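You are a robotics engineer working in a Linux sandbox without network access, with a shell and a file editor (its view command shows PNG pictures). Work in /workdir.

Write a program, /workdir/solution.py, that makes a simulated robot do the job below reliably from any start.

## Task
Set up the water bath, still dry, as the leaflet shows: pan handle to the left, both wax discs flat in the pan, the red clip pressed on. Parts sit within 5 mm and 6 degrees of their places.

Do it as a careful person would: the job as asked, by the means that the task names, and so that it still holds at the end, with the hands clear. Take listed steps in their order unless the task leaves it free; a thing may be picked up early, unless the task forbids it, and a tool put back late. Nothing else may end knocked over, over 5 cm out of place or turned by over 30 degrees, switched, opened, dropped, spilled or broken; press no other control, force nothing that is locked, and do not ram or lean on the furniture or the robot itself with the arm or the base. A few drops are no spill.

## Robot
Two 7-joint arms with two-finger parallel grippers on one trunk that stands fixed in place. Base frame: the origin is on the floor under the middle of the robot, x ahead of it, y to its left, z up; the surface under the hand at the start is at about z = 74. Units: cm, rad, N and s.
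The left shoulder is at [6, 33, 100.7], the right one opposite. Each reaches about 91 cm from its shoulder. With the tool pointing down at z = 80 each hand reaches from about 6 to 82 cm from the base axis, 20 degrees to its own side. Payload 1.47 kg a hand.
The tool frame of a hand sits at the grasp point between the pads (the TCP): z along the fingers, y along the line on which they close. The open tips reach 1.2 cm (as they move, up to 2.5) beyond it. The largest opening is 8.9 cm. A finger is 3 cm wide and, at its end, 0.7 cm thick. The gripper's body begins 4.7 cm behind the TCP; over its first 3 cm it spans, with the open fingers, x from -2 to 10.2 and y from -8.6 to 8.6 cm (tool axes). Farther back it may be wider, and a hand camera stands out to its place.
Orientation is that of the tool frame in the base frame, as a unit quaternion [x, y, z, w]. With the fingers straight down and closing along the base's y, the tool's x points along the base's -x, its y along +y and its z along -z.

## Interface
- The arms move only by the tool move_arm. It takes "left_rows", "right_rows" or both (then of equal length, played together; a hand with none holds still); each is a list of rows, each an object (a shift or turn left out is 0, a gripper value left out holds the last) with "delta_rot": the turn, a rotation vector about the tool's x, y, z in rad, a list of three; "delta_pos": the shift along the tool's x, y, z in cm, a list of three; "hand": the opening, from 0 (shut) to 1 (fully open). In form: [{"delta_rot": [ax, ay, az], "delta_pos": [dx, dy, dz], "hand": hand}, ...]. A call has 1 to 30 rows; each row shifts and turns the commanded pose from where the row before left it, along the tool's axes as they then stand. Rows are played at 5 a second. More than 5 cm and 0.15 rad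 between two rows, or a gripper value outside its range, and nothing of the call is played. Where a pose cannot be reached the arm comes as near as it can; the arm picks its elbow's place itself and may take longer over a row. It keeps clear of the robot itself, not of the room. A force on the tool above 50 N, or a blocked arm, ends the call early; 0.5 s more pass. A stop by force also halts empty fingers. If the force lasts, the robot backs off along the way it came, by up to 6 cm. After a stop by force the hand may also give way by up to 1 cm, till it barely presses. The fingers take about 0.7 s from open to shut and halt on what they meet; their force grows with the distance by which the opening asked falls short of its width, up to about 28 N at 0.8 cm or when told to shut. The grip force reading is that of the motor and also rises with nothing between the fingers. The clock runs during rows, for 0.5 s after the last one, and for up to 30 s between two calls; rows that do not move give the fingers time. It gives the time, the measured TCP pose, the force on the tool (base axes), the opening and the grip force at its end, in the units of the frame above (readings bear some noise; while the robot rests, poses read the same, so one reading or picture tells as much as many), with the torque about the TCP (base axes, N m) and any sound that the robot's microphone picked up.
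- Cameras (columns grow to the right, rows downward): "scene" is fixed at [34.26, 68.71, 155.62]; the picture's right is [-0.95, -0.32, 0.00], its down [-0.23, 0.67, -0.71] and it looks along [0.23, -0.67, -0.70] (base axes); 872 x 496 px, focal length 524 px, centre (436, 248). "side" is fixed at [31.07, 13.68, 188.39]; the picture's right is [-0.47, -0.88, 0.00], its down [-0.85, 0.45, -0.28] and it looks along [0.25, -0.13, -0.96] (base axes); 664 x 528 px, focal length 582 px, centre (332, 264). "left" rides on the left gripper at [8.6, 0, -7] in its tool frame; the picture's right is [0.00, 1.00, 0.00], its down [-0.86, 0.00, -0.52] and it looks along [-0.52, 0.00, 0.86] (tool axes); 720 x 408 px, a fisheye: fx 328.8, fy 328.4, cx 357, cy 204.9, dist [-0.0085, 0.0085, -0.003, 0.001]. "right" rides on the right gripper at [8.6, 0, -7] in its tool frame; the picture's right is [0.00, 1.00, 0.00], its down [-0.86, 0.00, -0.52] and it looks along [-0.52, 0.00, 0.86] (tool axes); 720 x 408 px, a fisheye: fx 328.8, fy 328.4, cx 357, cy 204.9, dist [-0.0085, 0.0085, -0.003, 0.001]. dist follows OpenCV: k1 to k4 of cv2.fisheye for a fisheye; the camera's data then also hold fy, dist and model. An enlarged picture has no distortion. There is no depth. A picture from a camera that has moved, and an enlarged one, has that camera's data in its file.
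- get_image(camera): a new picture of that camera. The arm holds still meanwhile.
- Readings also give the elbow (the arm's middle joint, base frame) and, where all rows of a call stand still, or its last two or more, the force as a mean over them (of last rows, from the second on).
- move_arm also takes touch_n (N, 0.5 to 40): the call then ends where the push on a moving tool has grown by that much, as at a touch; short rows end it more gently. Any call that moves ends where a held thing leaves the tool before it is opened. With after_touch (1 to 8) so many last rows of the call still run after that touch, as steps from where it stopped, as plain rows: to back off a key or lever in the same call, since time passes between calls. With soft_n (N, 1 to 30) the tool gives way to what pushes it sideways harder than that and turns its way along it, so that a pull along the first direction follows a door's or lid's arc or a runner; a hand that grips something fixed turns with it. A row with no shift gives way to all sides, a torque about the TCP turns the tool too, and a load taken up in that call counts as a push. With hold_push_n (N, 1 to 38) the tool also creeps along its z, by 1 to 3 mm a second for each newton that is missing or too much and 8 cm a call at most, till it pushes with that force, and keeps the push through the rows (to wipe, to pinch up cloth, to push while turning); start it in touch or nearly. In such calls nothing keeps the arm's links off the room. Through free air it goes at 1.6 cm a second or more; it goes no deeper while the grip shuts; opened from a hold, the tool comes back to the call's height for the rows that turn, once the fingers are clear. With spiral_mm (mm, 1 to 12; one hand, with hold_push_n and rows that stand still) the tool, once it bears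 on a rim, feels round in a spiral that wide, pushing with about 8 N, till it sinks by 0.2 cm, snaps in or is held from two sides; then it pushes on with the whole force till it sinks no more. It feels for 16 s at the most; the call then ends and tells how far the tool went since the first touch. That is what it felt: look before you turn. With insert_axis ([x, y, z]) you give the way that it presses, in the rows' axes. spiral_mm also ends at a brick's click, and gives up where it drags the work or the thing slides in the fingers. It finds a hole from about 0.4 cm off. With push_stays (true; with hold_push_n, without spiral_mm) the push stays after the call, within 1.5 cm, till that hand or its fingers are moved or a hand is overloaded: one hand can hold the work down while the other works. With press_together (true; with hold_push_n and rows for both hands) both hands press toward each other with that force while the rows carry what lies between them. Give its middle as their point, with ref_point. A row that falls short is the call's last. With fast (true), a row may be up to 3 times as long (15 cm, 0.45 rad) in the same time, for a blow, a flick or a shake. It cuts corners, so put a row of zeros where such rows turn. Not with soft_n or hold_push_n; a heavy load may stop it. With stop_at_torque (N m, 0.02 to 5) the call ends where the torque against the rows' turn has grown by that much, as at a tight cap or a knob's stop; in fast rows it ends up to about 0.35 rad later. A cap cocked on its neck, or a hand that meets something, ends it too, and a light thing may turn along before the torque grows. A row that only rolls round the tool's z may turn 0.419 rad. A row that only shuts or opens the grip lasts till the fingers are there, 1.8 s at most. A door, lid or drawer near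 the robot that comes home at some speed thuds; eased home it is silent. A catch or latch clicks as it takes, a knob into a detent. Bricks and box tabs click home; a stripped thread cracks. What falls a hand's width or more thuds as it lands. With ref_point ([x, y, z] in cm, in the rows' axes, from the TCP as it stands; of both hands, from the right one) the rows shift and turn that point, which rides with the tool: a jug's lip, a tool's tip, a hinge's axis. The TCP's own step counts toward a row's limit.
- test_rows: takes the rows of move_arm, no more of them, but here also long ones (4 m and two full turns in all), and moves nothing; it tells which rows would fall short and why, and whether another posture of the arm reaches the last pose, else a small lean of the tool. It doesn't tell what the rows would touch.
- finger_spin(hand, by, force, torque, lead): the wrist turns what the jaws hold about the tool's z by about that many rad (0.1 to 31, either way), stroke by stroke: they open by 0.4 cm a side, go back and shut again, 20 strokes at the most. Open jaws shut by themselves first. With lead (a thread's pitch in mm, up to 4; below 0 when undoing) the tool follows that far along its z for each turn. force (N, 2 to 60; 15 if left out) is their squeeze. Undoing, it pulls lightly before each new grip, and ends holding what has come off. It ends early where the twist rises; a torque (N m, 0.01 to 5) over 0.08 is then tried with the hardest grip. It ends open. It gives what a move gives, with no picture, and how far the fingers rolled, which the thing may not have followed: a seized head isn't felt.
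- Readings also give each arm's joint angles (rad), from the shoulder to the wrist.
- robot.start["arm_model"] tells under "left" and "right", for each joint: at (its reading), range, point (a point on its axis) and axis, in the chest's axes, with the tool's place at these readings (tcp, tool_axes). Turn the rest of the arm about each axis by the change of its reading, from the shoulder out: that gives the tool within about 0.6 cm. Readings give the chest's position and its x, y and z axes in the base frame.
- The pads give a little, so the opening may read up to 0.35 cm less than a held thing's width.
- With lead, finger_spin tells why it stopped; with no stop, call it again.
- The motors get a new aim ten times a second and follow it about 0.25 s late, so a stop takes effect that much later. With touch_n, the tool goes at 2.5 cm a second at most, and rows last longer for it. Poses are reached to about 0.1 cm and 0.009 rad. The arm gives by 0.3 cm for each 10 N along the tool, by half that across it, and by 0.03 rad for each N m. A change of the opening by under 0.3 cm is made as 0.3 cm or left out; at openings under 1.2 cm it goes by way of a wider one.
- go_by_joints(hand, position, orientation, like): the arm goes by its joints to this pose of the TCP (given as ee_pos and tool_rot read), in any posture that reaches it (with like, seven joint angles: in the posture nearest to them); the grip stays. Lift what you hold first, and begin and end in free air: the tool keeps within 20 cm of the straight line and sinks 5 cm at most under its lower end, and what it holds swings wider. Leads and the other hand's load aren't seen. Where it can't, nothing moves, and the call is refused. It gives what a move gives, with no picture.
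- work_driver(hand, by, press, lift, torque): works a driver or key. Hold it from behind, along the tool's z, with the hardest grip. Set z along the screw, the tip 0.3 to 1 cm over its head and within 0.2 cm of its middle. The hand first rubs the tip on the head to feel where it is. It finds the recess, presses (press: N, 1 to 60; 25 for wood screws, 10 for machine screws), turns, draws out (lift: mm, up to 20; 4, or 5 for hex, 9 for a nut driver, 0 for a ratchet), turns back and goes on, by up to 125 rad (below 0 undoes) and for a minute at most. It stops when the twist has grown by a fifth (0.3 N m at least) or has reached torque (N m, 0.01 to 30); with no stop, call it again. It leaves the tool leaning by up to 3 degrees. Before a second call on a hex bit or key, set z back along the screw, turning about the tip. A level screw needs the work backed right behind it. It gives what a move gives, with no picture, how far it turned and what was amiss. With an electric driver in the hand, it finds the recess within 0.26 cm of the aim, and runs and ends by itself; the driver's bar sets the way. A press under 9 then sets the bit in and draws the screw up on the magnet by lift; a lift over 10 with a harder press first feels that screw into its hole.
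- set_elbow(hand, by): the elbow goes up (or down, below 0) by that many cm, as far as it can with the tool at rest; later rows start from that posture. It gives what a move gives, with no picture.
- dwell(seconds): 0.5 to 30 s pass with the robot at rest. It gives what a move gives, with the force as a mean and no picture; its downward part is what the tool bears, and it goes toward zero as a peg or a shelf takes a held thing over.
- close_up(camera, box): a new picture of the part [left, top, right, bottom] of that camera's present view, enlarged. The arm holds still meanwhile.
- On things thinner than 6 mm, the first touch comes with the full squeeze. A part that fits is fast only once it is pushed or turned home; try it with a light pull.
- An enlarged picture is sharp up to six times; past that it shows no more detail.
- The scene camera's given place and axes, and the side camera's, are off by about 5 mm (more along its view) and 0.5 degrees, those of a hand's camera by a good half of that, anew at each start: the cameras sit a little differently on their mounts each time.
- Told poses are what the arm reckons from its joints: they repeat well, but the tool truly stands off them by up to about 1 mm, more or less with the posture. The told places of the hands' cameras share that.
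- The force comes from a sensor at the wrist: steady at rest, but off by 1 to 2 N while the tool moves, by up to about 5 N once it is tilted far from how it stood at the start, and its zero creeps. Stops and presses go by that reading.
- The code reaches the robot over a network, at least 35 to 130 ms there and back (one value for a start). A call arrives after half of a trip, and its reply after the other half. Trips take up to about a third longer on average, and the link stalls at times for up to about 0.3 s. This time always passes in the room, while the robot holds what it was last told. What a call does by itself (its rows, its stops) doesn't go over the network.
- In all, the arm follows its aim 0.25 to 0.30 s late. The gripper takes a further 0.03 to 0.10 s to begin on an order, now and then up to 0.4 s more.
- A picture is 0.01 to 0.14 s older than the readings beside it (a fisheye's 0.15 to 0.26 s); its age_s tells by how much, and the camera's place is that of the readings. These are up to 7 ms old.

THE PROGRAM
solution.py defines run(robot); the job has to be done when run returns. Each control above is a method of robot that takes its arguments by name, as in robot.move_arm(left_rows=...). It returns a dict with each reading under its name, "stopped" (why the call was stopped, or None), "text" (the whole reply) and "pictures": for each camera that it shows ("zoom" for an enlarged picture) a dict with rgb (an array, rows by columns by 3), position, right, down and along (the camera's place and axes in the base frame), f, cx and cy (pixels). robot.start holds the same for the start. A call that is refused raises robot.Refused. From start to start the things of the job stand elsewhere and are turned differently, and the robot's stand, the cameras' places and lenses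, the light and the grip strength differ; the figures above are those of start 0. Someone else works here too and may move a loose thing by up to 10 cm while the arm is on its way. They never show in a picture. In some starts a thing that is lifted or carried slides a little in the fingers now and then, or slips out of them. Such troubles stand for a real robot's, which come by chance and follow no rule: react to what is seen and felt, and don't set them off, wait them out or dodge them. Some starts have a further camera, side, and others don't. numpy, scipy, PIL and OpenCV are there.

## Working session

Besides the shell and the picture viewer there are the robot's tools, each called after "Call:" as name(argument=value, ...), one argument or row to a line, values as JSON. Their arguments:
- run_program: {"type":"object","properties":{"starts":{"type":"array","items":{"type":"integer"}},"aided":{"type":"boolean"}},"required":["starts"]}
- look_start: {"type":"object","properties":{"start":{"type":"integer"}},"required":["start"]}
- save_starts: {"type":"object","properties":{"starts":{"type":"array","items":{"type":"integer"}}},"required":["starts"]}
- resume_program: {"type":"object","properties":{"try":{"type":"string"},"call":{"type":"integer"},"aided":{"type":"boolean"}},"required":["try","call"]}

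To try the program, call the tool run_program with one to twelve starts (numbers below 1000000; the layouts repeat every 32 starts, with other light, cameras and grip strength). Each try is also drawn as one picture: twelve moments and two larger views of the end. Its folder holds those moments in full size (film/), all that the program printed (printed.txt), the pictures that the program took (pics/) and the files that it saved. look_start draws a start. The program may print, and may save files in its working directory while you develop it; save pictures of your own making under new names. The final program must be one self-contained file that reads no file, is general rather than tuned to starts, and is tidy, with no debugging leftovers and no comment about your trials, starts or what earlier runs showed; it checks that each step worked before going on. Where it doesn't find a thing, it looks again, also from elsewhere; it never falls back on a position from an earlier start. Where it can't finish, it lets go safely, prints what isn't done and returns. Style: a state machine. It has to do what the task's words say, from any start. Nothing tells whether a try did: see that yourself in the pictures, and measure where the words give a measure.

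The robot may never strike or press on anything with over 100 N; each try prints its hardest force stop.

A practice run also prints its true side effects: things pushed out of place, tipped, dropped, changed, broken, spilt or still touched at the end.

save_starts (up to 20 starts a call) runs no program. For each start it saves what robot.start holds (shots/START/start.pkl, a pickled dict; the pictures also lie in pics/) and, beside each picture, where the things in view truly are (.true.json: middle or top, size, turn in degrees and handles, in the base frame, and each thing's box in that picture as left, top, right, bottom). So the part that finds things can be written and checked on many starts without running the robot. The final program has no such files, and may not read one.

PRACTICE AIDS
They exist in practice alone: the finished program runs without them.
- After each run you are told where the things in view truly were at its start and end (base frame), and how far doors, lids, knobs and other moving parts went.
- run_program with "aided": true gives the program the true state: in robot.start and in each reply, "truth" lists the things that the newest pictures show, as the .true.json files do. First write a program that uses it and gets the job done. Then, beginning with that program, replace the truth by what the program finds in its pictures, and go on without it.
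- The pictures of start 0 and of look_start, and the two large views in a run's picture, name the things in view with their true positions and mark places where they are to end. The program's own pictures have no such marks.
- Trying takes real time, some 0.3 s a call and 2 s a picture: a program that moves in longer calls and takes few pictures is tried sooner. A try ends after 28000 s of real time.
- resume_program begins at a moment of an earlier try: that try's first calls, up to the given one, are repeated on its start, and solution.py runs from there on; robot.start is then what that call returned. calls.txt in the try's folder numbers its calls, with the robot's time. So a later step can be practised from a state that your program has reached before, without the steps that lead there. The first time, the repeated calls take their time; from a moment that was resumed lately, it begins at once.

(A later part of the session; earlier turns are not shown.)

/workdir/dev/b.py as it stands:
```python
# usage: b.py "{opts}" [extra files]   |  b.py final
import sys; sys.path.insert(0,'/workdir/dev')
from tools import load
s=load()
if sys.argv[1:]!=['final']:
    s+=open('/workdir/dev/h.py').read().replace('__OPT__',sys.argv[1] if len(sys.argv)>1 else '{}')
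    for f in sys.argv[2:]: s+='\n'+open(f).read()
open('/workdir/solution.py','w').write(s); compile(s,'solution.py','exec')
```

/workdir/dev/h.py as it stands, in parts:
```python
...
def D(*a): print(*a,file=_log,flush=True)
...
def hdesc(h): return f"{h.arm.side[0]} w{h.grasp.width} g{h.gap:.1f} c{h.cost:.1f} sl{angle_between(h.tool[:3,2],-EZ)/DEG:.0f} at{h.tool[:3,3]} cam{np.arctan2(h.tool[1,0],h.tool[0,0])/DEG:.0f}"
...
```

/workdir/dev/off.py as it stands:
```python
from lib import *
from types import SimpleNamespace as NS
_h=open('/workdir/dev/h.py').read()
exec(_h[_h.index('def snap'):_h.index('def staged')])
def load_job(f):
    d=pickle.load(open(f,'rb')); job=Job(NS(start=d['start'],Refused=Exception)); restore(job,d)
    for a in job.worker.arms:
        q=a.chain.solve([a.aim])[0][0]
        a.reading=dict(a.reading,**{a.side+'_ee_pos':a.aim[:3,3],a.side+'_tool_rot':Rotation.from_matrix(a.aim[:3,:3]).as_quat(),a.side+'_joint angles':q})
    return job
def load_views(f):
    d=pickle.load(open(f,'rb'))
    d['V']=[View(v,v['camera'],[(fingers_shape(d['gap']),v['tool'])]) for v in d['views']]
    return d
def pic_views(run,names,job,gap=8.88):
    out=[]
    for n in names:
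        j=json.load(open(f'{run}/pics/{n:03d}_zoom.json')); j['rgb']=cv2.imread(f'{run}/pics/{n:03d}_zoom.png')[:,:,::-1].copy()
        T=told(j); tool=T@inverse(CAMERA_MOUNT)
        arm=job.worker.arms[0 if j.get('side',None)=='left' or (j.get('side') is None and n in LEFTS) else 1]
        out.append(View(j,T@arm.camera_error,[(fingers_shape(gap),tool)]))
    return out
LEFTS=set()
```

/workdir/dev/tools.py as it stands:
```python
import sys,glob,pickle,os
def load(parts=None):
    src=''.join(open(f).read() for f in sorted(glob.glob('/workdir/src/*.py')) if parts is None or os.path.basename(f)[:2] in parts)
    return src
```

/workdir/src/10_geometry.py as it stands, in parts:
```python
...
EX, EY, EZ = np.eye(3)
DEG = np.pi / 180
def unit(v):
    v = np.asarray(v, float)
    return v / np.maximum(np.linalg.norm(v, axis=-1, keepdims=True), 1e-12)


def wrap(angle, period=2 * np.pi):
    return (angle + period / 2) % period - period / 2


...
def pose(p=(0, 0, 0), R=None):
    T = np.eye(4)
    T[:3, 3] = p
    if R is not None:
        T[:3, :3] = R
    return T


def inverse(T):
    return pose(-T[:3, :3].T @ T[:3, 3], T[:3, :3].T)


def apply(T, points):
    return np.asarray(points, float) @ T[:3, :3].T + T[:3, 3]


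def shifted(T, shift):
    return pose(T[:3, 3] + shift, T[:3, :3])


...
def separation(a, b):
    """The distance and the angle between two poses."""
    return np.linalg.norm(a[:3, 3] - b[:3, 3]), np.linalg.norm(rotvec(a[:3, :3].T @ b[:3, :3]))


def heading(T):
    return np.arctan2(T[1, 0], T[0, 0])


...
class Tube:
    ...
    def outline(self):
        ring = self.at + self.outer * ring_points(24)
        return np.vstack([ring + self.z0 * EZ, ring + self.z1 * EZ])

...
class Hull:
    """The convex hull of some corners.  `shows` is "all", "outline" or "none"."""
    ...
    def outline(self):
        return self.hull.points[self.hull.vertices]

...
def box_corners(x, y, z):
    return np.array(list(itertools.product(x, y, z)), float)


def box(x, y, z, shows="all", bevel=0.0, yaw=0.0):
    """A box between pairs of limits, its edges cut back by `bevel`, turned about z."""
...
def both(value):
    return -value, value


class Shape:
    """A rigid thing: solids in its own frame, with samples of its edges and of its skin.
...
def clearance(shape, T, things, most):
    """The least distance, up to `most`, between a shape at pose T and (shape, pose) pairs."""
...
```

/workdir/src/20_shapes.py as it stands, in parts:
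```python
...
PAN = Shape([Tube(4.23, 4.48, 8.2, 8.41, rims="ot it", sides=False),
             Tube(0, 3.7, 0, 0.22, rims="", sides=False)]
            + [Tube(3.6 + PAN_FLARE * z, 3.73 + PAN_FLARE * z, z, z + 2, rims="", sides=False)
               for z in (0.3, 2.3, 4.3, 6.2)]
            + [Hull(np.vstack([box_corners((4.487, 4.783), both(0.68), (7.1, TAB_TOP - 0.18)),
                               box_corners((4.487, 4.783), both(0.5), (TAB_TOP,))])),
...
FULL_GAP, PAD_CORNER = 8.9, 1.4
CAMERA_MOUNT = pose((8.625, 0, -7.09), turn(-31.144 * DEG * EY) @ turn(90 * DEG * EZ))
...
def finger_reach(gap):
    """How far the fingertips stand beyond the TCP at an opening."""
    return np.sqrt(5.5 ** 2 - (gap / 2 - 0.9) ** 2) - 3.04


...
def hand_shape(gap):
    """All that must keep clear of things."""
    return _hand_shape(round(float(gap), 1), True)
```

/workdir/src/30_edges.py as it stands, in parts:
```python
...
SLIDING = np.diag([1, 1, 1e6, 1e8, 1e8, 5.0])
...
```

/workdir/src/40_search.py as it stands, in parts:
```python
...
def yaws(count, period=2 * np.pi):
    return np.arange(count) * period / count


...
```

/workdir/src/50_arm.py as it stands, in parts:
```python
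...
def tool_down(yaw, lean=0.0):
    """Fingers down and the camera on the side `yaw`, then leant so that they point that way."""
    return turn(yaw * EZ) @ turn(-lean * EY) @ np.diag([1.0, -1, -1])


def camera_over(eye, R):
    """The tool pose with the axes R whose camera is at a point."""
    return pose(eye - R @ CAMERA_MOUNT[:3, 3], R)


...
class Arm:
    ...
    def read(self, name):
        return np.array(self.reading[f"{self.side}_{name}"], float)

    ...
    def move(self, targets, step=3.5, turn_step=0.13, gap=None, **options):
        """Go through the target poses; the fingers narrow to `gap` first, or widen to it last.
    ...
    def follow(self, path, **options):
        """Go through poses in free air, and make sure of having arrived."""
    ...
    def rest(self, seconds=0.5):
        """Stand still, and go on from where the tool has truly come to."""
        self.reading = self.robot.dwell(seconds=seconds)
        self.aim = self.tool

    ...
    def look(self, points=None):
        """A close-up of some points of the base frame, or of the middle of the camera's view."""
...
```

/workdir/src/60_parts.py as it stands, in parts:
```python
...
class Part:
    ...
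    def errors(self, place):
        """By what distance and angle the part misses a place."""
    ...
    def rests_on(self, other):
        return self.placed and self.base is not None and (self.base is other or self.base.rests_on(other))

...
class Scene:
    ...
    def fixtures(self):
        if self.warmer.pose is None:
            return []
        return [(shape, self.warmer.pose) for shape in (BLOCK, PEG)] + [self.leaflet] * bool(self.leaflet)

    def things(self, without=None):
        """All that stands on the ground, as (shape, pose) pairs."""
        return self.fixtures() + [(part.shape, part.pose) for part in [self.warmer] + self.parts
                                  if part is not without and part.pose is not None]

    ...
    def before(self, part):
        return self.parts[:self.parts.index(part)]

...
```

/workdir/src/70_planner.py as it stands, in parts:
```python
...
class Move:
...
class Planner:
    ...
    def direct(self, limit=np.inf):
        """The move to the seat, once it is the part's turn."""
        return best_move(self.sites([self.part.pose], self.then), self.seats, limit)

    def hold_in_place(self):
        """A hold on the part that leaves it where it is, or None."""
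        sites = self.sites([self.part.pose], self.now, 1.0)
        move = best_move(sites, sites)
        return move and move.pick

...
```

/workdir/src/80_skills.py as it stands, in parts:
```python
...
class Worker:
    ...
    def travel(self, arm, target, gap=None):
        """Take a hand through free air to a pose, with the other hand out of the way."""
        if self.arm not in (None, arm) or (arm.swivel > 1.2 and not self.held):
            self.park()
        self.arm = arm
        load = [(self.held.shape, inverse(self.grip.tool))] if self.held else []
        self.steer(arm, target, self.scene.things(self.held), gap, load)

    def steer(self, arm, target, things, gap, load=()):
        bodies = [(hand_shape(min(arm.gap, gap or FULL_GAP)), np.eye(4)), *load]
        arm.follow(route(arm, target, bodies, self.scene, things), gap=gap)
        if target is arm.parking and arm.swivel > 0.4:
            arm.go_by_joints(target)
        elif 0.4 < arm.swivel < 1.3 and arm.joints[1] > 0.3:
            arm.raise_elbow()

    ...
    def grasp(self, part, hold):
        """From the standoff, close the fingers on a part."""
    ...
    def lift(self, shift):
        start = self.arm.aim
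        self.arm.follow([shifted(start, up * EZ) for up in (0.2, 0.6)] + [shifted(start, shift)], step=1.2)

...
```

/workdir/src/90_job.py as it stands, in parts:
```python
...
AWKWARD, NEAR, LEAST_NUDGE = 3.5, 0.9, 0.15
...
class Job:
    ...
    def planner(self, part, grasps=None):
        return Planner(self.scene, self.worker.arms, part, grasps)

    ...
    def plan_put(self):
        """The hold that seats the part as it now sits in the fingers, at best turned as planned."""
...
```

View /workdir/tmp/o.png

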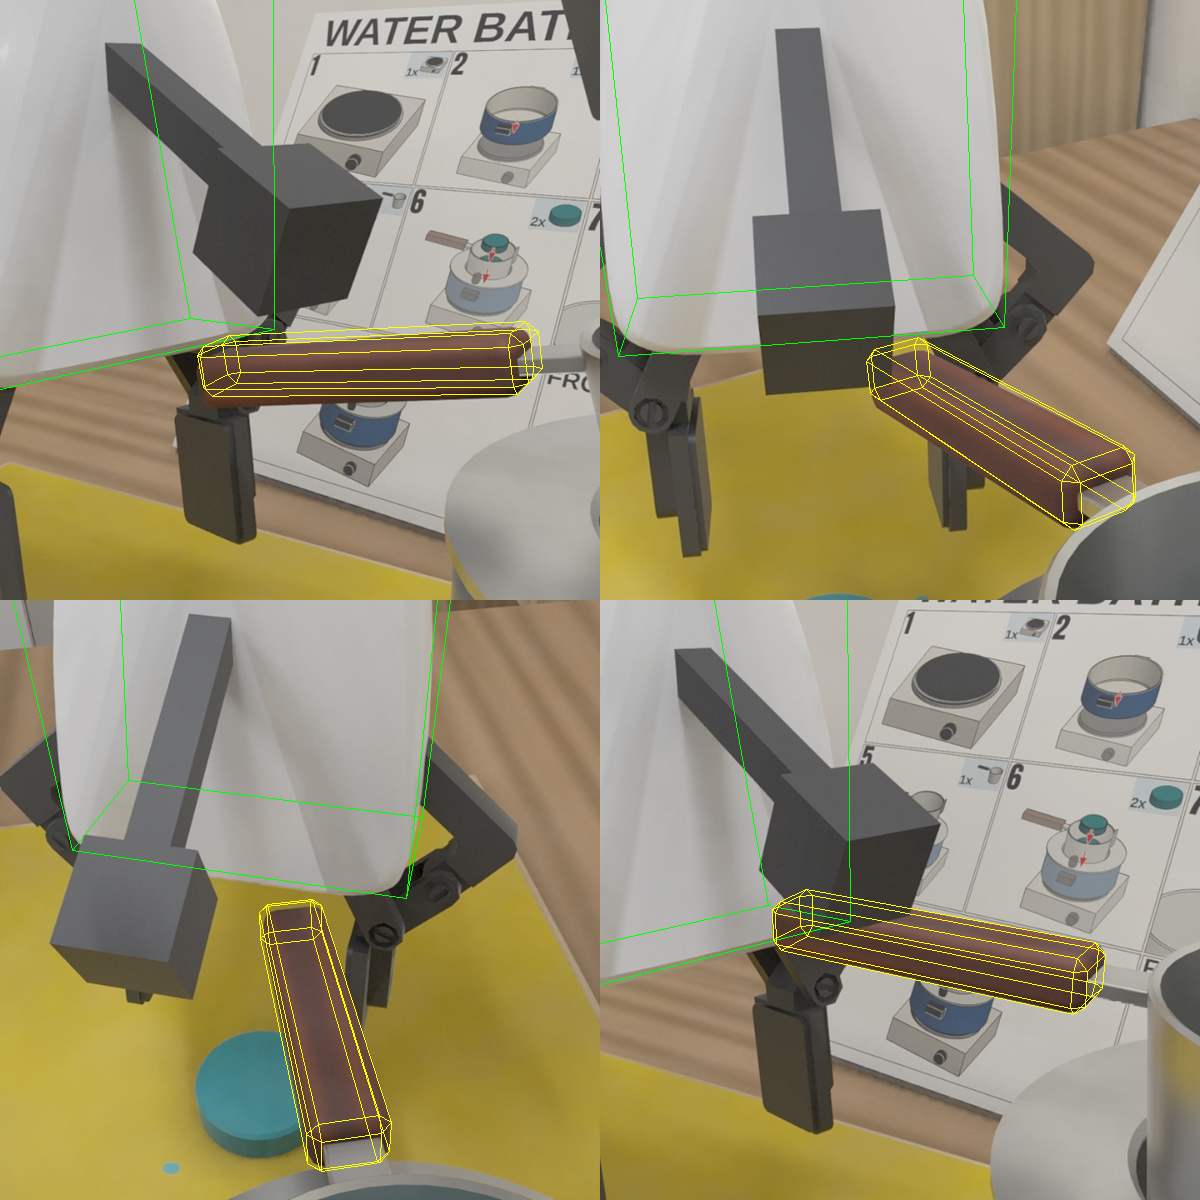

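```bash
cd /workdir; cat > dev/x_contact.py <<'E'
def experiment(job):
    w,sc=job.worker,job.scene; L,R=w.arms
    L.aim=L.tool; R.aim=R.tool; pan=sc.pan
    end=apply(pan.pose,(-14.45,0,7.8)); way=pan.pose[:3,0]
    Rt=tool_down(np.arctan2(way[1],way[0]))
    tool=pose(end-(1.57+1.6)*way+(finger_reach(0)-1.2)*EZ,Rt)
    w.travel(L,shifted(tool,3*EZ),0); L.follow([tool],step=.5)
    P=None
    for k in range(11):
        L.move([shifted(tool,0.2*k*way)],step=.1)
        v=L.look(pan.outline(1.1))
        fit=pan.fit([pan.pose],[v],sc.things(pan),SLIDING)
        P=fit.pose if P is None else P
        D(round(clearance(hand_shape(0),L.tool,[(PAN,pan.pose)],3),2),round(clearance(hand_shape(0),L.tool,[(PAN,fit.pose)],3),2),(fit.pose-P)[:3,3],round(fit.score,2),L.read('contact_force'))
E
python3 dev/b.py "{'resume':'/workdir/runs/046_start128/s281_PICK.pkl'}" dev/x_contact.py
```

```text
(no output)
```

Call:
resume_program(
  try="046_start128",
  call=286,
)

```text
start 128: the program ran to its end; ended at 585 s after 35 calls; force stops 0; side effects: none; picture: runs/050_start128/film.png
truly, at the start (base frame, cm): enamel pot middle [67.9, 28.0, 78.3], turned 167.0 degrees; trivet middle [50.5, 28.6, 76.1], turned 93.0 degrees; steam collar middle [71.1, -41.2, 76.7], turned -77.0 degrees; melting pan middle [53.5, -40.2, 80.4], turned -83.0 degrees; wax disc middle [49.2, 10.5, 76.1], turned -114.0 degrees; wax disc middle [62.2, 10.4, 76.1], turned 8.0 degrees; dial thermometer middle [54.1, -20.8, 77.2], turned 48.0 degrees; thermometer clip middle [62.6, -22.7, 76.4], turned -18.0 degrees; wax warmer middle [62.4, -7.0, 78.2], turned -90.0 degrees; yellow work board middle [62.0, -7.0, 76.9], turned -90.0 degrees
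truly, at the end (base frame, cm): enamel pot middle [63.0, -7.0, 84.1], turned 90.0 degrees; steam collar middle [62.9, -7.3, 87.8], turned -91.0 degrees; melting pan middle [63.0, -2.7, 88.2], turned -91.0 degrees; wax disc middle [62.9, -7.4, 84.3], turned -160.0 degrees; wax disc middle [62.2, 10.4, 76.1], turned 8.0 degrees; dial thermometer middle [54.3, -20.5, 77.2], turned 48.0 degrees; thermometer clip middle [47.9, -31.6, 76.4], turned -102.0 degrees; wax warmer middle [62.4, -7.0, 78.2], turned -90.0 degrees; yellow work board middle [62.0, -7.0, 76.9], turned -90.0 degrees; water bath leaflet middle [92.2, 2.8, 87.3], turned -98.0 degrees
```

```bash
cd /workdir; cat runs/050_start128/dev.txt
```

```text
1.59 1.35 [0. 0. 0.] 0.91 [0.7 0.3 0.6]
1.43 1.21 [-0.   -0.02 -0.  ] 0.92 [0.5 0.2 0.6]
1.22 0.96 [ 0.03  0.02 -0.  ] 0.91 [0.5 0.5 0.6]
0.97 0.68 [-0.    0.04  0.  ] 0.91 [0.9 0.2 0.6]
0.78 0.51 [ 0.01  0.03 -0.  ] 0.92 [0.6 0.3 0.5]
0.58 0.31 [0.01 0.02 0.  ] 0.91 [0.8 0.4 0.6]
0.42 0.13 [0.   0.05 0.  ] 0.91 [0.8 0.4 0.7]
0.19 -0.06 [-0.  0.  0.] 0.92 [0.7 0.4 0.9]
0.01 -0.09 [ 0.01 -0.14  0.  ] 0.92 [0.9 0.8 0.9]
-0.21 -0.09 [ 0.02 -0.37  0.  ] 0.92 [0.6 0.  0.5]
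-0.38 -0.12 [-0.01 -0.51  0.  ] 0.91 [0.7 0.2 0.6]
end #316 t585 w39
```

```bash
cd /workdir; cat > dev/x_contact.py <<'E'
def experiment(job):
    w,sc=job.worker,job.scene; L,R=w.arms
    L.aim=L.tool; R.aim=R.tool; pan=sc.pan
    L.follow([shifted(L.aim,(0,6,4))],gap=0)
    p=pan.pose[:3,3]+8*EZ
    Rt=tool_down(-60*DEG,0); tool=camera_over(p-25*Rt@CAMERA_MOUNT[:3,2],Rt)
    w.steer(R,tool,sc.things()+[(hand_shape(0),L.tool)],FULL_GAP)
    def see():
        v=R.look(pan.outline(1.0)); L.rest()
        f=pan.fit([pan.pose],[v],sc.things(pan)+[(hand_shape(0),L.tool)],SLIDING); return f.pose
    ref=see(); bias=np.array([0,0.17,0])+pan.pose[:3,3]-ref[:3,3]; D('bias',bias); pan.pose=ref
    for side,y,z in ((1,0,-6),(1,-2.9,-6),(1,-2.9,-8.5),(1,-4.8,-6),(1,2.9,-6),(-1,0,-6),(-1,2.9,-6),(-1,2.9,-8.5)):
        end=apply(pan.pose,(-14.45,0,8.51))+bias; way=pan.pose[:3,0]
        Rt=tool_down(np.arctan2(side*way[1],side*way[0]))
        if side<0 and abs(wrap(heading(L.aim)-heading(pose(R=Rt))))>1:
            w.steer(L,pose(end+(0,14,10),Rt),sc.things(),0)
        at=lambda x: pose(end-Rt@(side*x,y,z),Rt)
        L.follow([shifted(at(5.5),0*EZ)],step=1.0) if separation(L.aim,at(5.5))[0]<6 and y*0==0 and False else None
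        try:
            L.follow([shifted(L.aim,(0,0,0)),shifted(at(9),(L.aim[2,3]-at(9)[2,3])*EZ),at(9),at(4.2)],step=1.5)
        except Trouble as e: D(e); continue
        P=see(); out=[]
        for x in np.arange(3.9,1.6,-0.2):
            L.move([at(x)],step=.1); Q=see(); m=(Q-P)[:3,3]@way
            real=abs(apply(inverse(L.tool),end)[0]); out.append((round(real,2),round(m,2)))
            if m>0.1: break
        D(side,y,z,'contact at x=',round(real+m,2),[(float(a),float(b)) for a,b in out[-3:]])
        L.follow([at(9)],step=1.5); pan.pose=see()
E
python3 dev/b.py "{'resume':'/workdir/runs/046_start128/s281_PICK.pkl'}" dev/x_contact.py
```

```text
(no output)
```

Call:
resume_program(
  try="046_start128",
  call=286,
)

```text
start 128: the program ran to its end; ended at 906 s after 343 calls; force stops 0; side effects: none; picture: runs/051_start128/film.png
truly, at the start (base frame, cm): enamel pot middle [67.9, 28.0, 78.3], turned 167.0 degrees; trivet middle [50.5, 28.6, 76.1], turned 93.0 degrees; steam collar middle [71.1, -41.2, 76.7], turned -77.0 degrees; melting pan middle [53.5, -40.2, 80.4], turned -83.0 degrees; wax disc middle [49.2, 10.5, 76.1], turned -114.0 degrees; wax disc middle [62.2, 10.4, 76.1], turned 8.0 degrees; dial thermometer middle [54.1, -20.8, 77.2], turned 48.0 degrees; thermometer clip middle [62.6, -22.7, 76.4], turned -18.0 degrees; wax warmer middle [62.4, -7.0, 78.2], turned -90.0 degrees; yellow work board middle [62.0, -7.0, 76.9], turned -90.0 degrees
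truly, at the end (base frame, cm): enamel pot middle [63.0, -8.4, 84.1], turned 89.0 degrees; trivet middle [61.7, -7.8, 82.3], turned 150.0 degrees; steam collar middle [63.0, -8.6, 87.8], turned -91.0 degrees; melting pan middle [63.1, -4.1, 88.2], turned -91.0 degrees; wax disc middle [62.9, -8.8, 84.3], turned -160.0 degrees; wax disc middle [62.2, 10.4, 76.1], turned 8.0 degrees; dial thermometer middle [54.3, -20.5, 77.2], turned 48.0 degrees; thermometer clip middle [47.9, -31.7, 76.4], turned -102.0 degrees; wax warmer middle [62.4, -7.0, 78.2], turned -90.0 degrees; yellow work board middle [62.0, -7.0, 76.9], turned -90.0 degrees; water bath leaflet middle [92.2, 2.8, 87.3], turned -98.0 degrees
```

```bash
cd /workdir; cat runs/051_start128/dev.txt
```

```text
bias [-0.01  0.15 -0.  ]
1 0 -6 contact at x= 2.88 [(3.13, -0.0), (2.87, 0.06), (2.6, 0.28)]
1 -2.9 -6 contact at x= 2.86 [(3.18, 0.0), (2.85, 0.02), (2.75, 0.1)]
1 -2.9 -8.5 contact at x= 3.01 [(3.06, -0.0), (2.96, 0.04), (2.76, 0.25)]
1 -4.8 -6 contact at x= 2.56 [(2.73, -0.0), (2.56, 0.01), (2.31, 0.25)]
1 2.9 -6 contact at x= 2.93 [(3.07, 0.01), (2.92, 0.02), (2.82, 0.11)]
-1 0 -6 contact at x= 2.23 [(2.2, 0.0), (2.18, 0.02), (1.89, 0.34)]
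-1 2.9 -6 contact at x= 2.18 [(2.31, 0.0), (2.13, 0.07), (1.9, 0.28)]
-1 2.9 -8.5 contact at x= 2.59 [(2.75, -0.01), (2.58, 0.06), (2.28, 0.31)]
end #624 t906 w451
```

```bash
cd /workdir; rm -rf tmp/src_bak8; cp -r src tmp/src_bak8; python3 - <<'E'
import sys; sys.path.insert(0,'dev'); from ed import sub
sub('20','box_corners(both(2.3), both(5.05), (-4.7,))','box_corners((-2.3, 3.1), both(5.05), (-4.7,))')
sub('60','''        """Whether a part lies in its seat, if perhaps a little shifted or turned."""
        seat = self.seat(part)
        distance, angle = part.errors(seat)
        most_distance, most_height, most_tilt = part.leeway
''','''        """Whether a part lies in its seat, if perhaps a little shifted or turned.  One that carries
        others may also be askew, as it has to be put right where it is."""
        seat = self.seat(part)
        distance, angle = part.errors(seat)
        carries = not part.follows and any(other.rests_on(part) for other in self.parts)
        most_distance, most_height, most_tilt = ASKEW if carries else part.leeway
''')
sub('60','''ANY_SPIN = yaws(24)
''','''ANY_SPIN = yaws(24)
ASKEW = 3.0, 1.5, 20 * DEG
''')
sub('90','''        self.move, self.put, self.reviewed = Move(hold, hold), hold, False
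''','''        self.move, self.put, self.reviewed = Move(hold, hold), hold, False
''')
sub('90','''        worker.grasp(part, hold)
        worker.lift(NEAR * EZ)
''','''        worker.grasp(part, hold)
        worker.lift(NEAR * part.pose[:3, 2])
        self.put = self.plan_put()
''')
E
cat > tmp/a3.py <<'E'
import sys; sys.path.insert(0,'/workdir/dev')
from off import *
job=load_job('runs/046_start128/s281_PLAN.pkl'); sc=job.scene
exec(open('dev/h.py').read().split('def hdesc')[1].split('\n')[0].join(['def hdesc','']))
pl=job.planner(job.part); m=pl.direct()
print(m and (m.cost,hdesc(m.pick),hdesc(m.put)))
job=load_job('runs/046_start128/s334_PLAN.pkl'); sc=job.scene
print('hold',hdesc(job.planner(sc.pan).hold_in_place()))
sc.discs[0].placed=False; sc.discs[0].pose=shifted(sc.discs[1].pose,(-10,10,0))
pl=job.planner(sc.pan); m=pl.direct()
print(m and (m.cost,hdesc(m.pick),hdesc(m.put)))
E
python3 tmp/a3.py
```

```text
(np.float64(1.0220875322729093), 'l w5.18 g6.8 c0.3 sl8 at[62.295 10.641 78.152] cam-112', 'l w5.18 g5.9 c0.6 sl8 at[62.765 -6.89  93.63 ] cam-38')
hold r w0.6 g1.3 c0.1 sl7 at[ 60.71  -10.388  92.579] cam-30
(np.float64(0.344231655129023), 'r w0.6 g2.2 c0.1 sl8 at[59.846 -9.72  92.465] cam-45', 'r w0.6 g2.2 c0.2 sl4 at[ 59.921 -10.115  91.376] cam-45')
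```

```bash
cd /workdir; cat dev/sim.py; cat dev/simdrop.py | head -60; ls tmp/*sim* 2>/dev/null
```

```text
# planner-only simulation on synthetic layouts:  sim.py first last
import os; os.environ['OMP_NUM_THREADS']=os.environ['OPENBLAS_NUM_THREADS']='1'
import sys,time,glob,traceback; sys.path.insert(0,'/workdir/dev')
from off import *
import lib
cv2.setNumThreads(1)
BASES=[sorted(glob.glob(d+'/s*_CHOOSE.pkl'))[0] for d in ['runs/030_start0','runs/030_start3','runs/036_start1','runs/036_start2','runs/036_start4','runs/036_start6','runs/036_start7','runs/036_start8']]
def setr(a,T,gap=None):
    q=a.chain.solve([T],[a.joints])[0][0]; q[2]*=0.5
    a.reading=dict(a.reading,**{a.side+'_ee_pos':T[:3,3],a.side+'_tool_rot':Rotation.from_matrix(T[:3,:3]).as_quat(),a.side+'_joint angles':q}); a.aim=T
    if gap is not None: a.reading[a.side+'_finger_gap']=gap
def move(a,targets,step=0,turn_step=0,gap=None,**o):
    for T in targets: setr(a,T,gap)
Arm.move=move; Arm.set_gap=lambda a,g:setr(a,a.aim,g); Arm.squeeze=lambda a,w:(setr(a,a.aim,w),True)[1]
Arm.rest=Arm.raise_elbow=lambda a:None
def gbj(a,T): setr(a,T); a.reading[a.side+'_joint angles']=a.chain.solve([T])[0][0]
Arm.go_by_joints=gbj; Arm.look=lambda a,p=None:NS(eye=(a.tool@CAMERA_MOUNT)[:3,3])
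Part.fit=lambda s,starts,*a,**k:Fit(starts[0],1.0,100,[1.0]); Part.settled=lambda s,f,*a:f
Worker.glance=lambda s,p:0.0
def mg(s): s.held.pose=s.arm.tool@inverse(s.grip.tool)
Worker.measure_grip=mg; Worker.push_home=lambda s:True; Worker.survey=lambda s,thorough:None
def ft(s,target,way,slow=.8):
    if s.held:
        T=target@inverse(s.grip.tool); target=shifted(target,(s.scene.board_level-apply(T,s.held.shape.outline)[:,2].min())*EZ)
    s.arm.move([target]); return slow>1 and not(s.held is None and slow<1)
Worker.feel_towards=ft
def low(s,hold,beyond): s.arm.move([shifted(hold.tool,max(-beyond,0)*EZ)])
Worker.lower=low
def layout(seed,tight=0.6):
    rng=np.random.default_rng(seed); job=load_job(BASES[seed%len(BASES)]); sc=job.scene; W=sc.warmer.pose
    small=[sc.thermometer,sc.clip,*sc.discs]
    for p in small: p.pose=None
    for p in [sc.pot,sc.trivet,sc.collar,sc.pan]+small:
        old=p.pose
        while True:
            R=turn(rng.uniform(0,7)*EZ)@p.looks.stances[0]
            if p in small: a=rng.uniform(0,2*np.pi); c=rng.uniform(13.5,21)*np.array([np.cos(a),np.sin(a),0])
            else: c=apply(inverse(W)@old,p.shape.centre)*[1,1,0]+rng.uniform(-3,3,3)*[1,1,0]
            T=W@pose(c-R@p.shape.centre*[1,1,0]-(p.shape.outline@R[2]).min()*EZ,R)
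            if -17<c[1]<14.5 and clearance(p.shape,T,sc.things(p),4)>(tight if p in small else 1.5): p.pose=T; break
    return job
def one(seed):
    job=layout(seed); sc=job.scene; W=inverse(sc.warmer.pose); log=[]; t=time.time(); state=State.CHOOSE; first={p:apply(W@p.pose,p.shape.centre) for p in sc.parts}
    job.robot=NS(Refused=ZeroDivisionError)
    while state not in(State.END,State.FINISH):
        try:
            new=getattr(job,state.name.lower())()
            if state is State.PLAN and new is State.PICK and (not job.to_seat or job.move.cost>3): log.append(f"{'' if job.to_seat else 'via '}{job.part.name[:5]}:{job.move.cost:.1f}")
            state=new
        except Trouble as e:
            log.append(f'!! {state.name} {job.part.name} {e} @{first[job.part][:2].round(1)}'); pickle.dump(dict(snap(job),state=state.name,start=job.worker.arms[0].robot.start),open(f'tmp/sim{seed}.pkl','wb')); break
        except Exception: log.append(traceback.format_exc()[-120:].replace('\n',' ')); break
    else: job.worker.park()
    return f'{seed} {time.time()-t:.0f}s '+' '.join(log)
if __name__=='__main__':
    from multiprocessing import Pool
    seeds=range(int(sys.argv[1]),int(sys.argv[2])) if len(sys.argv)==3 else [int(x) for x in sys.argv[1].split(',')]
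    with Pool(os.cpu_count(),maxtasksperchild=1) as P:
        for l in P.imap_unordered(one,seeds): print(l,flush=True)
# planner-only simulation of dropped parts:  simdrop.py PART first last [rmax]
import sys; sys.path.insert(0,'/workdir/dev')
from sim import *
NAMES=dict(pot=0,trivet=1,collar=2,pan=3,lower=4,upper=5,clip=6,therm=7)
def stances(sc,p):
    if p is sc.clip: return [np.eye(3)]+CLIP_FALLS
    if p is sc.thermometer: return [turn(90*DEG*EY)]*4+[turn(np.pi*EY)]
    if p in sc.discs: return [np.eye(3)]*6+[turn(90*DEG*EY)]
    if p is sc.pan: return [np.eye(3),turn(33*DEG*-EY),turn(86*DEG*EX)@turn(20*DEG*EZ),turn(-86*DEG*EX)@turn(-20*DEG*EZ)]
    return [np.eye(3)]
def dropped(name,seed,rmax):
    job=layout(seed,1.5); sc=job.scene; rng=np.random.default_rng(seed+1000); p=sc.parts[NAMES[name]]; W=sc.warmer.pose
    for q in sc.before(p): q.pose=sc.seat(q); q.placed=True
    job.snapped=p is sc.thermometer; job.foreseen=set(sc.parts); p.picks=1
    for q in sc.after(p):
        if q.shape.radius<5: q.pose=None
    under=sc.things(p)+sc.ground()
    while True:
        S=stances(sc,p); k=rng.integers(len(S)); R=turn(rng.uniform(0,7)*EZ)@S[k]; a=rng.uniform(0,2*np.pi); c=rng.uniform(0,rmax)*np.array([np.cos(a),np.sin(a),0])
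        T=W@pose(c-R@p.shape.centre*[1,1,0]+(19-(p.shape.outline@R[2]).min())*EZ,R)
        while T[2,3]>70:
            g=clearance(p.shape,T,under,3)
            if g<0.03: break
            T=shifted(T,-g*EZ)
        foot=apply(T,p.shape.centre); foot[2]=apply(T,p.shape.outline)[:,2].min()-0.1
        if T[2,3]>72 and min(s.gap_to(apply(inverse(P),foot[None]),1) for s,P in under)<0: break
    p.pose=T; job.part=p
    return job,f'st{k} r{np.linalg.norm(c):.1f} at{c[:2].round(1)} h{foot[2]+.1-W[2,3]:.1f}'
def onedrop(arg):
    name,seed,rmax=arg; job,desc=dropped(name,seed,rmax); sc=job.scene; p=job.part; log=[]; t=time.time(); state=State.CHECK
    job.robot=NS(Refused=ZeroDivisionError)
    while state not in(State.END,State.FINISH,State.PLACE,State.ALIGN) and not p.placed:
        try:
            new=getattr(job,state.name.lower())()
            if state is State.PLAN and new is State.PICK: log.append(f"{'' if job.to_seat else 'via'}{job.move.cost:.1f}")
            if new.name in('SHOVE','CLEAR'): log.append(new.name.lower())
            state=new
        except Trouble as e:
            log.append(f'!! {state.name} {e}'); pickle.dump(dict(snap(job),state=state.name,start=job.worker.arms[0].robot.start),open(f'tmp/drop_{name}{seed}.pkl','wb')); break
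        except Exception: log.append('!! '+traceback.format_exc()[-120:].replace('\n',' ')); break
    if state is State.FINISH: log.append('!! gave up')
    return f'{name} {seed} {time.time()-t:.0f}s {desc} '+' '.join(log)
if __name__=='__main__':
    from multiprocessing import Pool
    seeds=[int(x) for x in sys.argv[2].split(',') if x] if ',' in sys.argv[2] else range(int(sys.argv[2]),int(sys.argv[3]))
    with Pool(os.cpu_count(),maxtasksperchild=1) as P:
        for l in P.imap_unordered(onedrop,[(sys.argv[1],s,float(sys.argv[4]) if len(sys.argv)>4 else 24) for s in seeds]): print(l,flush=True)
tmp/sim0.pkl
tmp/sim12.pkl
tmp/sim13.pkl
tmp/sim2.pkl
tmp/sim6.pkl
tmp/sim7.pkl
tmp/sim9.pkl
```

```bash
cd /workdir; (time python3 dev/sim.py 0 24) 2>&1 | sort -n > tmp/simA.txt; cat tmp/simA.txt
```

```text
0 24s 
real	5m54.053s
sys	0m3.751s
user	11m24.797s
1 26s via therm:2.1
2 35s via therm:0.6
3 34s via therm:0.9
4 22s 
5 35s via lower:0.2
6 24s via clip:0.0
7 38s via lower:1.1 via therm:0.5
8 26s via clip:1.6
9 36s via therm:0.5
10 37s via therm:1.5
11 39s via upper:0.1 via clip:0.7 via therm:0.5
12 31s via therm:0.5
13 24s 
14 23s therm:3.1
15 35s via upper:1.0 via therm:0.5
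16 30s via therm:0.6
17 21s 
18 21s 
19 23s via clip:1.7
20 30s via clip:3.1 via therm:0.8
21 30s via clip:0.0 via therm:2.4
22 28s via therm:2.0
23 22s 
```

```bash
cd /workdir; python3 - <<'E'
import sys; sys.path.insert(0,'dev'); from ed import sub
sub('20','''HAND_BODY = Hull(np.vstack([box_corners((-2.3, 3.1), both(5.05), (-4.7,)),
                            box_corners(both(3.8), both(5.05), (-16,))]), "none")''','''HAND_BODY = Hull(np.vstack([box_corners((-2.7, 3.6), both(5.3), (-4.7,)),
                            box_corners(both(4.1), both(5.3), (-16,))]), "none")''')
E
python3 tmp/a3.py; (time python3 dev/sim.py 0 24) 2>&1 | sort -n > tmp/simB.txt; cat tmp/simB.txt
```

```text
(np.float64(1.6405750995775592), 'l w5.18 g6.8 c0.9 sl8 at[62.04  10.59  78.152] cam-45', 'l w5.18 g5.9 c0.6 sl8 at[62.747 -6.916 93.63 ] cam-31')
hold r w0.6 g1.3 c0.1 sl7 at[ 60.71  -10.388  92.579] cam-30
(np.float64(0.344231655129023), 'r w0.6 g2.2 c0.1 sl8 at[59.846 -9.72  92.465] cam-45', 'r w0.6 g2.2 c0.2 sl4 at[ 59.921 -10.115  91.376] cam-45')

0 22s 
real	6m13.995s
sys	0m3.813s
user	11m52.786s
1 38s via upper:0.0 via therm:2.1
2 34s via therm:0.6
3 33s via therm:0.9
4 20s 
5 34s via lower:0.2
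6 25s via clip:0.0
7 37s via lower:1.1 via therm:0.5
8 25s via clip:1.6
9 35s via therm:0.5
10 35s via therm:1.5
11 38s via upper:0.1 via clip:0.7 via therm:0.5
12 35s via upper:0.4 via therm:0.5
13 24s therm:3.1
14 24s therm:3.1
15 37s via upper:1.0 via therm:0.5
16 31s via therm:0.6
17 22s 
18 22s 
19 24s via clip:1.7
20 31s via clip:3.1 via therm:0.8
21 30s via clip:0.0 via therm:2.4
22 29s via therm:2.0
23 34s via therm:0.5
```

```bash
cd /workdir; cat > tmp/a1.py <<'E'
import sys; sys.path.insert(0,'/workdir/dev')
from off import *
job=load_job('runs/046_start128/s281_PLAN.pkl'); sc=job.scene; h=job.planner(job.part).direct().pick
print(h.tool.round(2),h.standoff,h.gap)
hand=hand_shape(h.gap)
for L in range(0,19,1):
    T=shifted(h.tool,unit(h.standoff)*L)
    out=[]
    for k,s in enumerate(hand.solids):
        c=clearance(Shape([s],0.15),T,[(sc.pan.shape,sc.pan.pose)],3)
        if c<1.2: out.append((k,round(float(c),2)))
    print(L,T[:3,3].round(1),round(clearance(hand,T,sc.things(sc.discs[1]),3),2),out)
E
python3 tmp/a1.py; for d in runs/04[56]_start*; do grep -h "plan True" $d/dev.txt; done | awk '{print $4,$5,$7}' | sed 's/^[lr] //' | sort | uniq -c | sort -k2,2 -k3,3 | awk '{printf "%s %s %s; ", $1,$2,$3}'
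```

```text
[[ 0.7  -0.71  0.1  62.04]
 [-0.7  -0.71 -0.1  10.59]
 [ 0.14 -0.   -0.99 78.15]
 [ 0.    0.    0.    1.  ]] [-1.034  1.033 10.398] 6.779999999999999
0 [62.  10.6 78.2] 0.35 [(12, 0.41), (15, 0.35)]
1 [61.9 10.7 79.1] 0.35 [(12, 0.45), (15, 0.35)]
2 [61.8 10.8 80.1] 0.34 [(12, 0.5), (15, 0.34)]
3 [61.7 10.9 81.1] 0.35 [(12, 0.54), (14, 1.13), (15, 0.35)]
4 [61.6 11.  82.1] 0.59 [(12, 0.59), (14, 0.89), (15, 1.04)]
5 [61.5 11.1 83.1] 0.63 [(12, 0.63), (14, 0.79)]
6 [61.4 11.2 84.1] 0.68 [(12, 0.68)]
7 [61.4 11.3 85.1] 0.72 [(12, 0.72)]
8 [61.3 11.4 86.1] 0.78 [(12, 0.78)]
9 [61.2 11.5 87.1] 1.27 []
10 [61.1 11.6 88.1] 2.01 []
11 [61.  11.7 89. ] 2.76 []
12 [60.9 11.8 90. ] 2.74 []
13 [60.8 11.9 91. ] 2.74 []
14 [60.7 12.  92. ] 2.84 []
15 [60.6 12.1 93. ] 2.95 []
16 [60.5 12.2 94. ] 3 []
17 [60.4 12.3 95. ] 3 []
18 [60.3 12.4 96. ] 3 []
24 w0.44 c0.0; 1 w0.44 c0.2; 6 w0.6 c0.1; 5 w0.6 c0.3; 3 w0.6 c0.4; 8 w0.6 c0.5; 1 w0.6 c0.6; 1 w0.6 c1.1; 1 w1.73 c0.5; 11 w2.36 c0.0; 1 w2.36 c0.1; 1 w2.36 c0.2; 2 w2.36 c0.4; 1 w2.36 c0.6; 1 w2.36 c0.7; 1 w2.36 c0.9; 2 w2.36 c1.0; 2 w2.36 c1.1; 2 w3.28 c0.1; 1 w3.28 c0.6; 27 w3.49 c0.0; 10 w3.78 c0.2; 3 w3.78 c0.3; 3 w3.78 c0.4; 1 w3.78 c0.5; 1 w3.78 c0.6; 1 w3.78 c0.9; 3 w3.78 c1.0; 1 w3.78 c1.1; 40 w5.18 c0.0; 7 w5.18 c0.1; 2 w5.18 c0.3; 1 w5.18 c0.7; 1 w5.18 c1.2; 15 w7.58 c0.0; 7 w7.58 c0.1; 1 w7.58 c0.2; 
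```

```bash
cd /workdir; python3 - <<'E'
import sys; sys.path.insert(0,'dev'); from ed import sub
sub('20','''DISC = Shape(''','''HANDLE_ROOM = Shape([box((-15.2, -7), both(2.0), (6.6, 9.0), "none")])
DISC = Shape(''')
sub('60','''        """What will stand around when all parts before this one are in their places."""
        return (self.fixtures()
''','''        """What will stand around when all parts before this one are in their places.  A pan that
        is yet to come is given room for its handle."""
        pan_to_come = self.pan in self.before(part) and not self.pan.placed
        return (self.fixtures() + [(HANDLE_ROOM, self.seat(self.pan))] * pan_to_come
''')
E
cat > tmp/a3.py <<'E'
import sys; sys.path.insert(0,'/workdir/dev')
from off import *
import glob
exec(open('dev/h.py').read().split('def hdesc')[1].split('\n')[0].join(['def hdesc','']))
job=load_job('runs/046_start128/s036_CHOOSE.pkl'); sc=job.scene
for p in sc.discs:
    m=job.planner(p).direct()
    print(p.pose[:3,3],m and (m.cost,hdesc(m.pick),hdesc(m.put)))
E
python3 tmp/a3.py; python3 dev/b.py "{'resume':'/workdir/runs/046_start128/s308_REVIEW.pkl'}"
```

```text
[49.12  10.494 75.259] (np.float64(0.08824612480124125), 'r w5.18 g6.8 c0.0 sl0 at[49.12  10.494 77.853] cam90', 'r w5.18 g5.9 c0.1 sl0 at[62.926 -7.098 93.361] cam45')
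[62.129 10.355 75.259] None
```

Call:
resume_program(
  try="046_start128",
  call=308,
)

```text
start 128: the program ran to its end; ended at 4007 s after 1376 calls; force stops 0; side effects: none; picture: runs/052_start128/film.png
truly, at the start (base frame, cm): enamel pot middle [67.9, 28.0, 78.3], turned 167.0 degrees; trivet middle [50.5, 28.6, 76.1], turned 93.0 degrees; steam collar middle [71.1, -41.2, 76.7], turned -77.0 degrees; melting pan middle [53.5, -40.2, 80.4], turned -83.0 degrees; wax disc middle [49.2, 10.5, 76.1], turned -114.0 degrees; wax disc middle [62.2, 10.4, 76.1], turned 8.0 degrees; dial thermometer middle [54.1, -20.8, 77.2], turned 48.0 degrees; thermometer clip middle [62.6, -22.7, 76.4], turned -18.0 degrees; wax warmer middle [62.4, -7.0, 78.2], turned -90.0 degrees; yellow work board middle [62.0, -7.0, 76.9], turned -90.0 degrees
truly, at the end (base frame, cm): enamel pot middle [63.0, -7.0, 84.1], turned 90.0 degrees; trivet middle [61.9, -6.2, 82.3], turned 150.0 degrees; steam collar middle [62.5, 16.7, 76.7], turned 91.0 degrees; melting pan middle [62.3, 11.9, 80.4], turned 89.0 degrees; wax disc middle [62.7, 16.7, 76.5], turned 19.0 degrees; wax disc middle [62.6, 17.5, 78.1], turned -80.0 degrees; dial thermometer middle [54.3, -20.5, 77.2], turned 48.0 degrees; thermometer clip middle [47.9, -31.6, 76.4], turned -102.0 degrees
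nudge: the right arm fell short
survey: the right arm fell short
review: the pan is not where it was
carry: the pot is not where it was
review: the lower wax disc is not where it was
shove: the collar cannot be grasped where it lies
shove: the collar cannot be grasped where it lies
shove: the collar cannot be grasped where it lies
shove: the collar cannot be grasped where it lies
shove: the collar cannot be grasped where it lies
shove: the collar cannot be grasped where it lies
shove: the collar cannot be grasped where it lies
shove: the collar cannot be grasped where it lies
shove: the collar cannot be grasped where it lies
shove: the collar cannot be grasped where it lies
shove: the collar cannot be grasped where it lies
shove: the collar cannot be grasped where it lies
shove: the collar cannot be grasped where it lies
Not done: the collar is not in place; the pan is not in place; the lower wax disc is not in place; the upper wax disc is not in place; the clip is not in place; the thermometer is not in place
```

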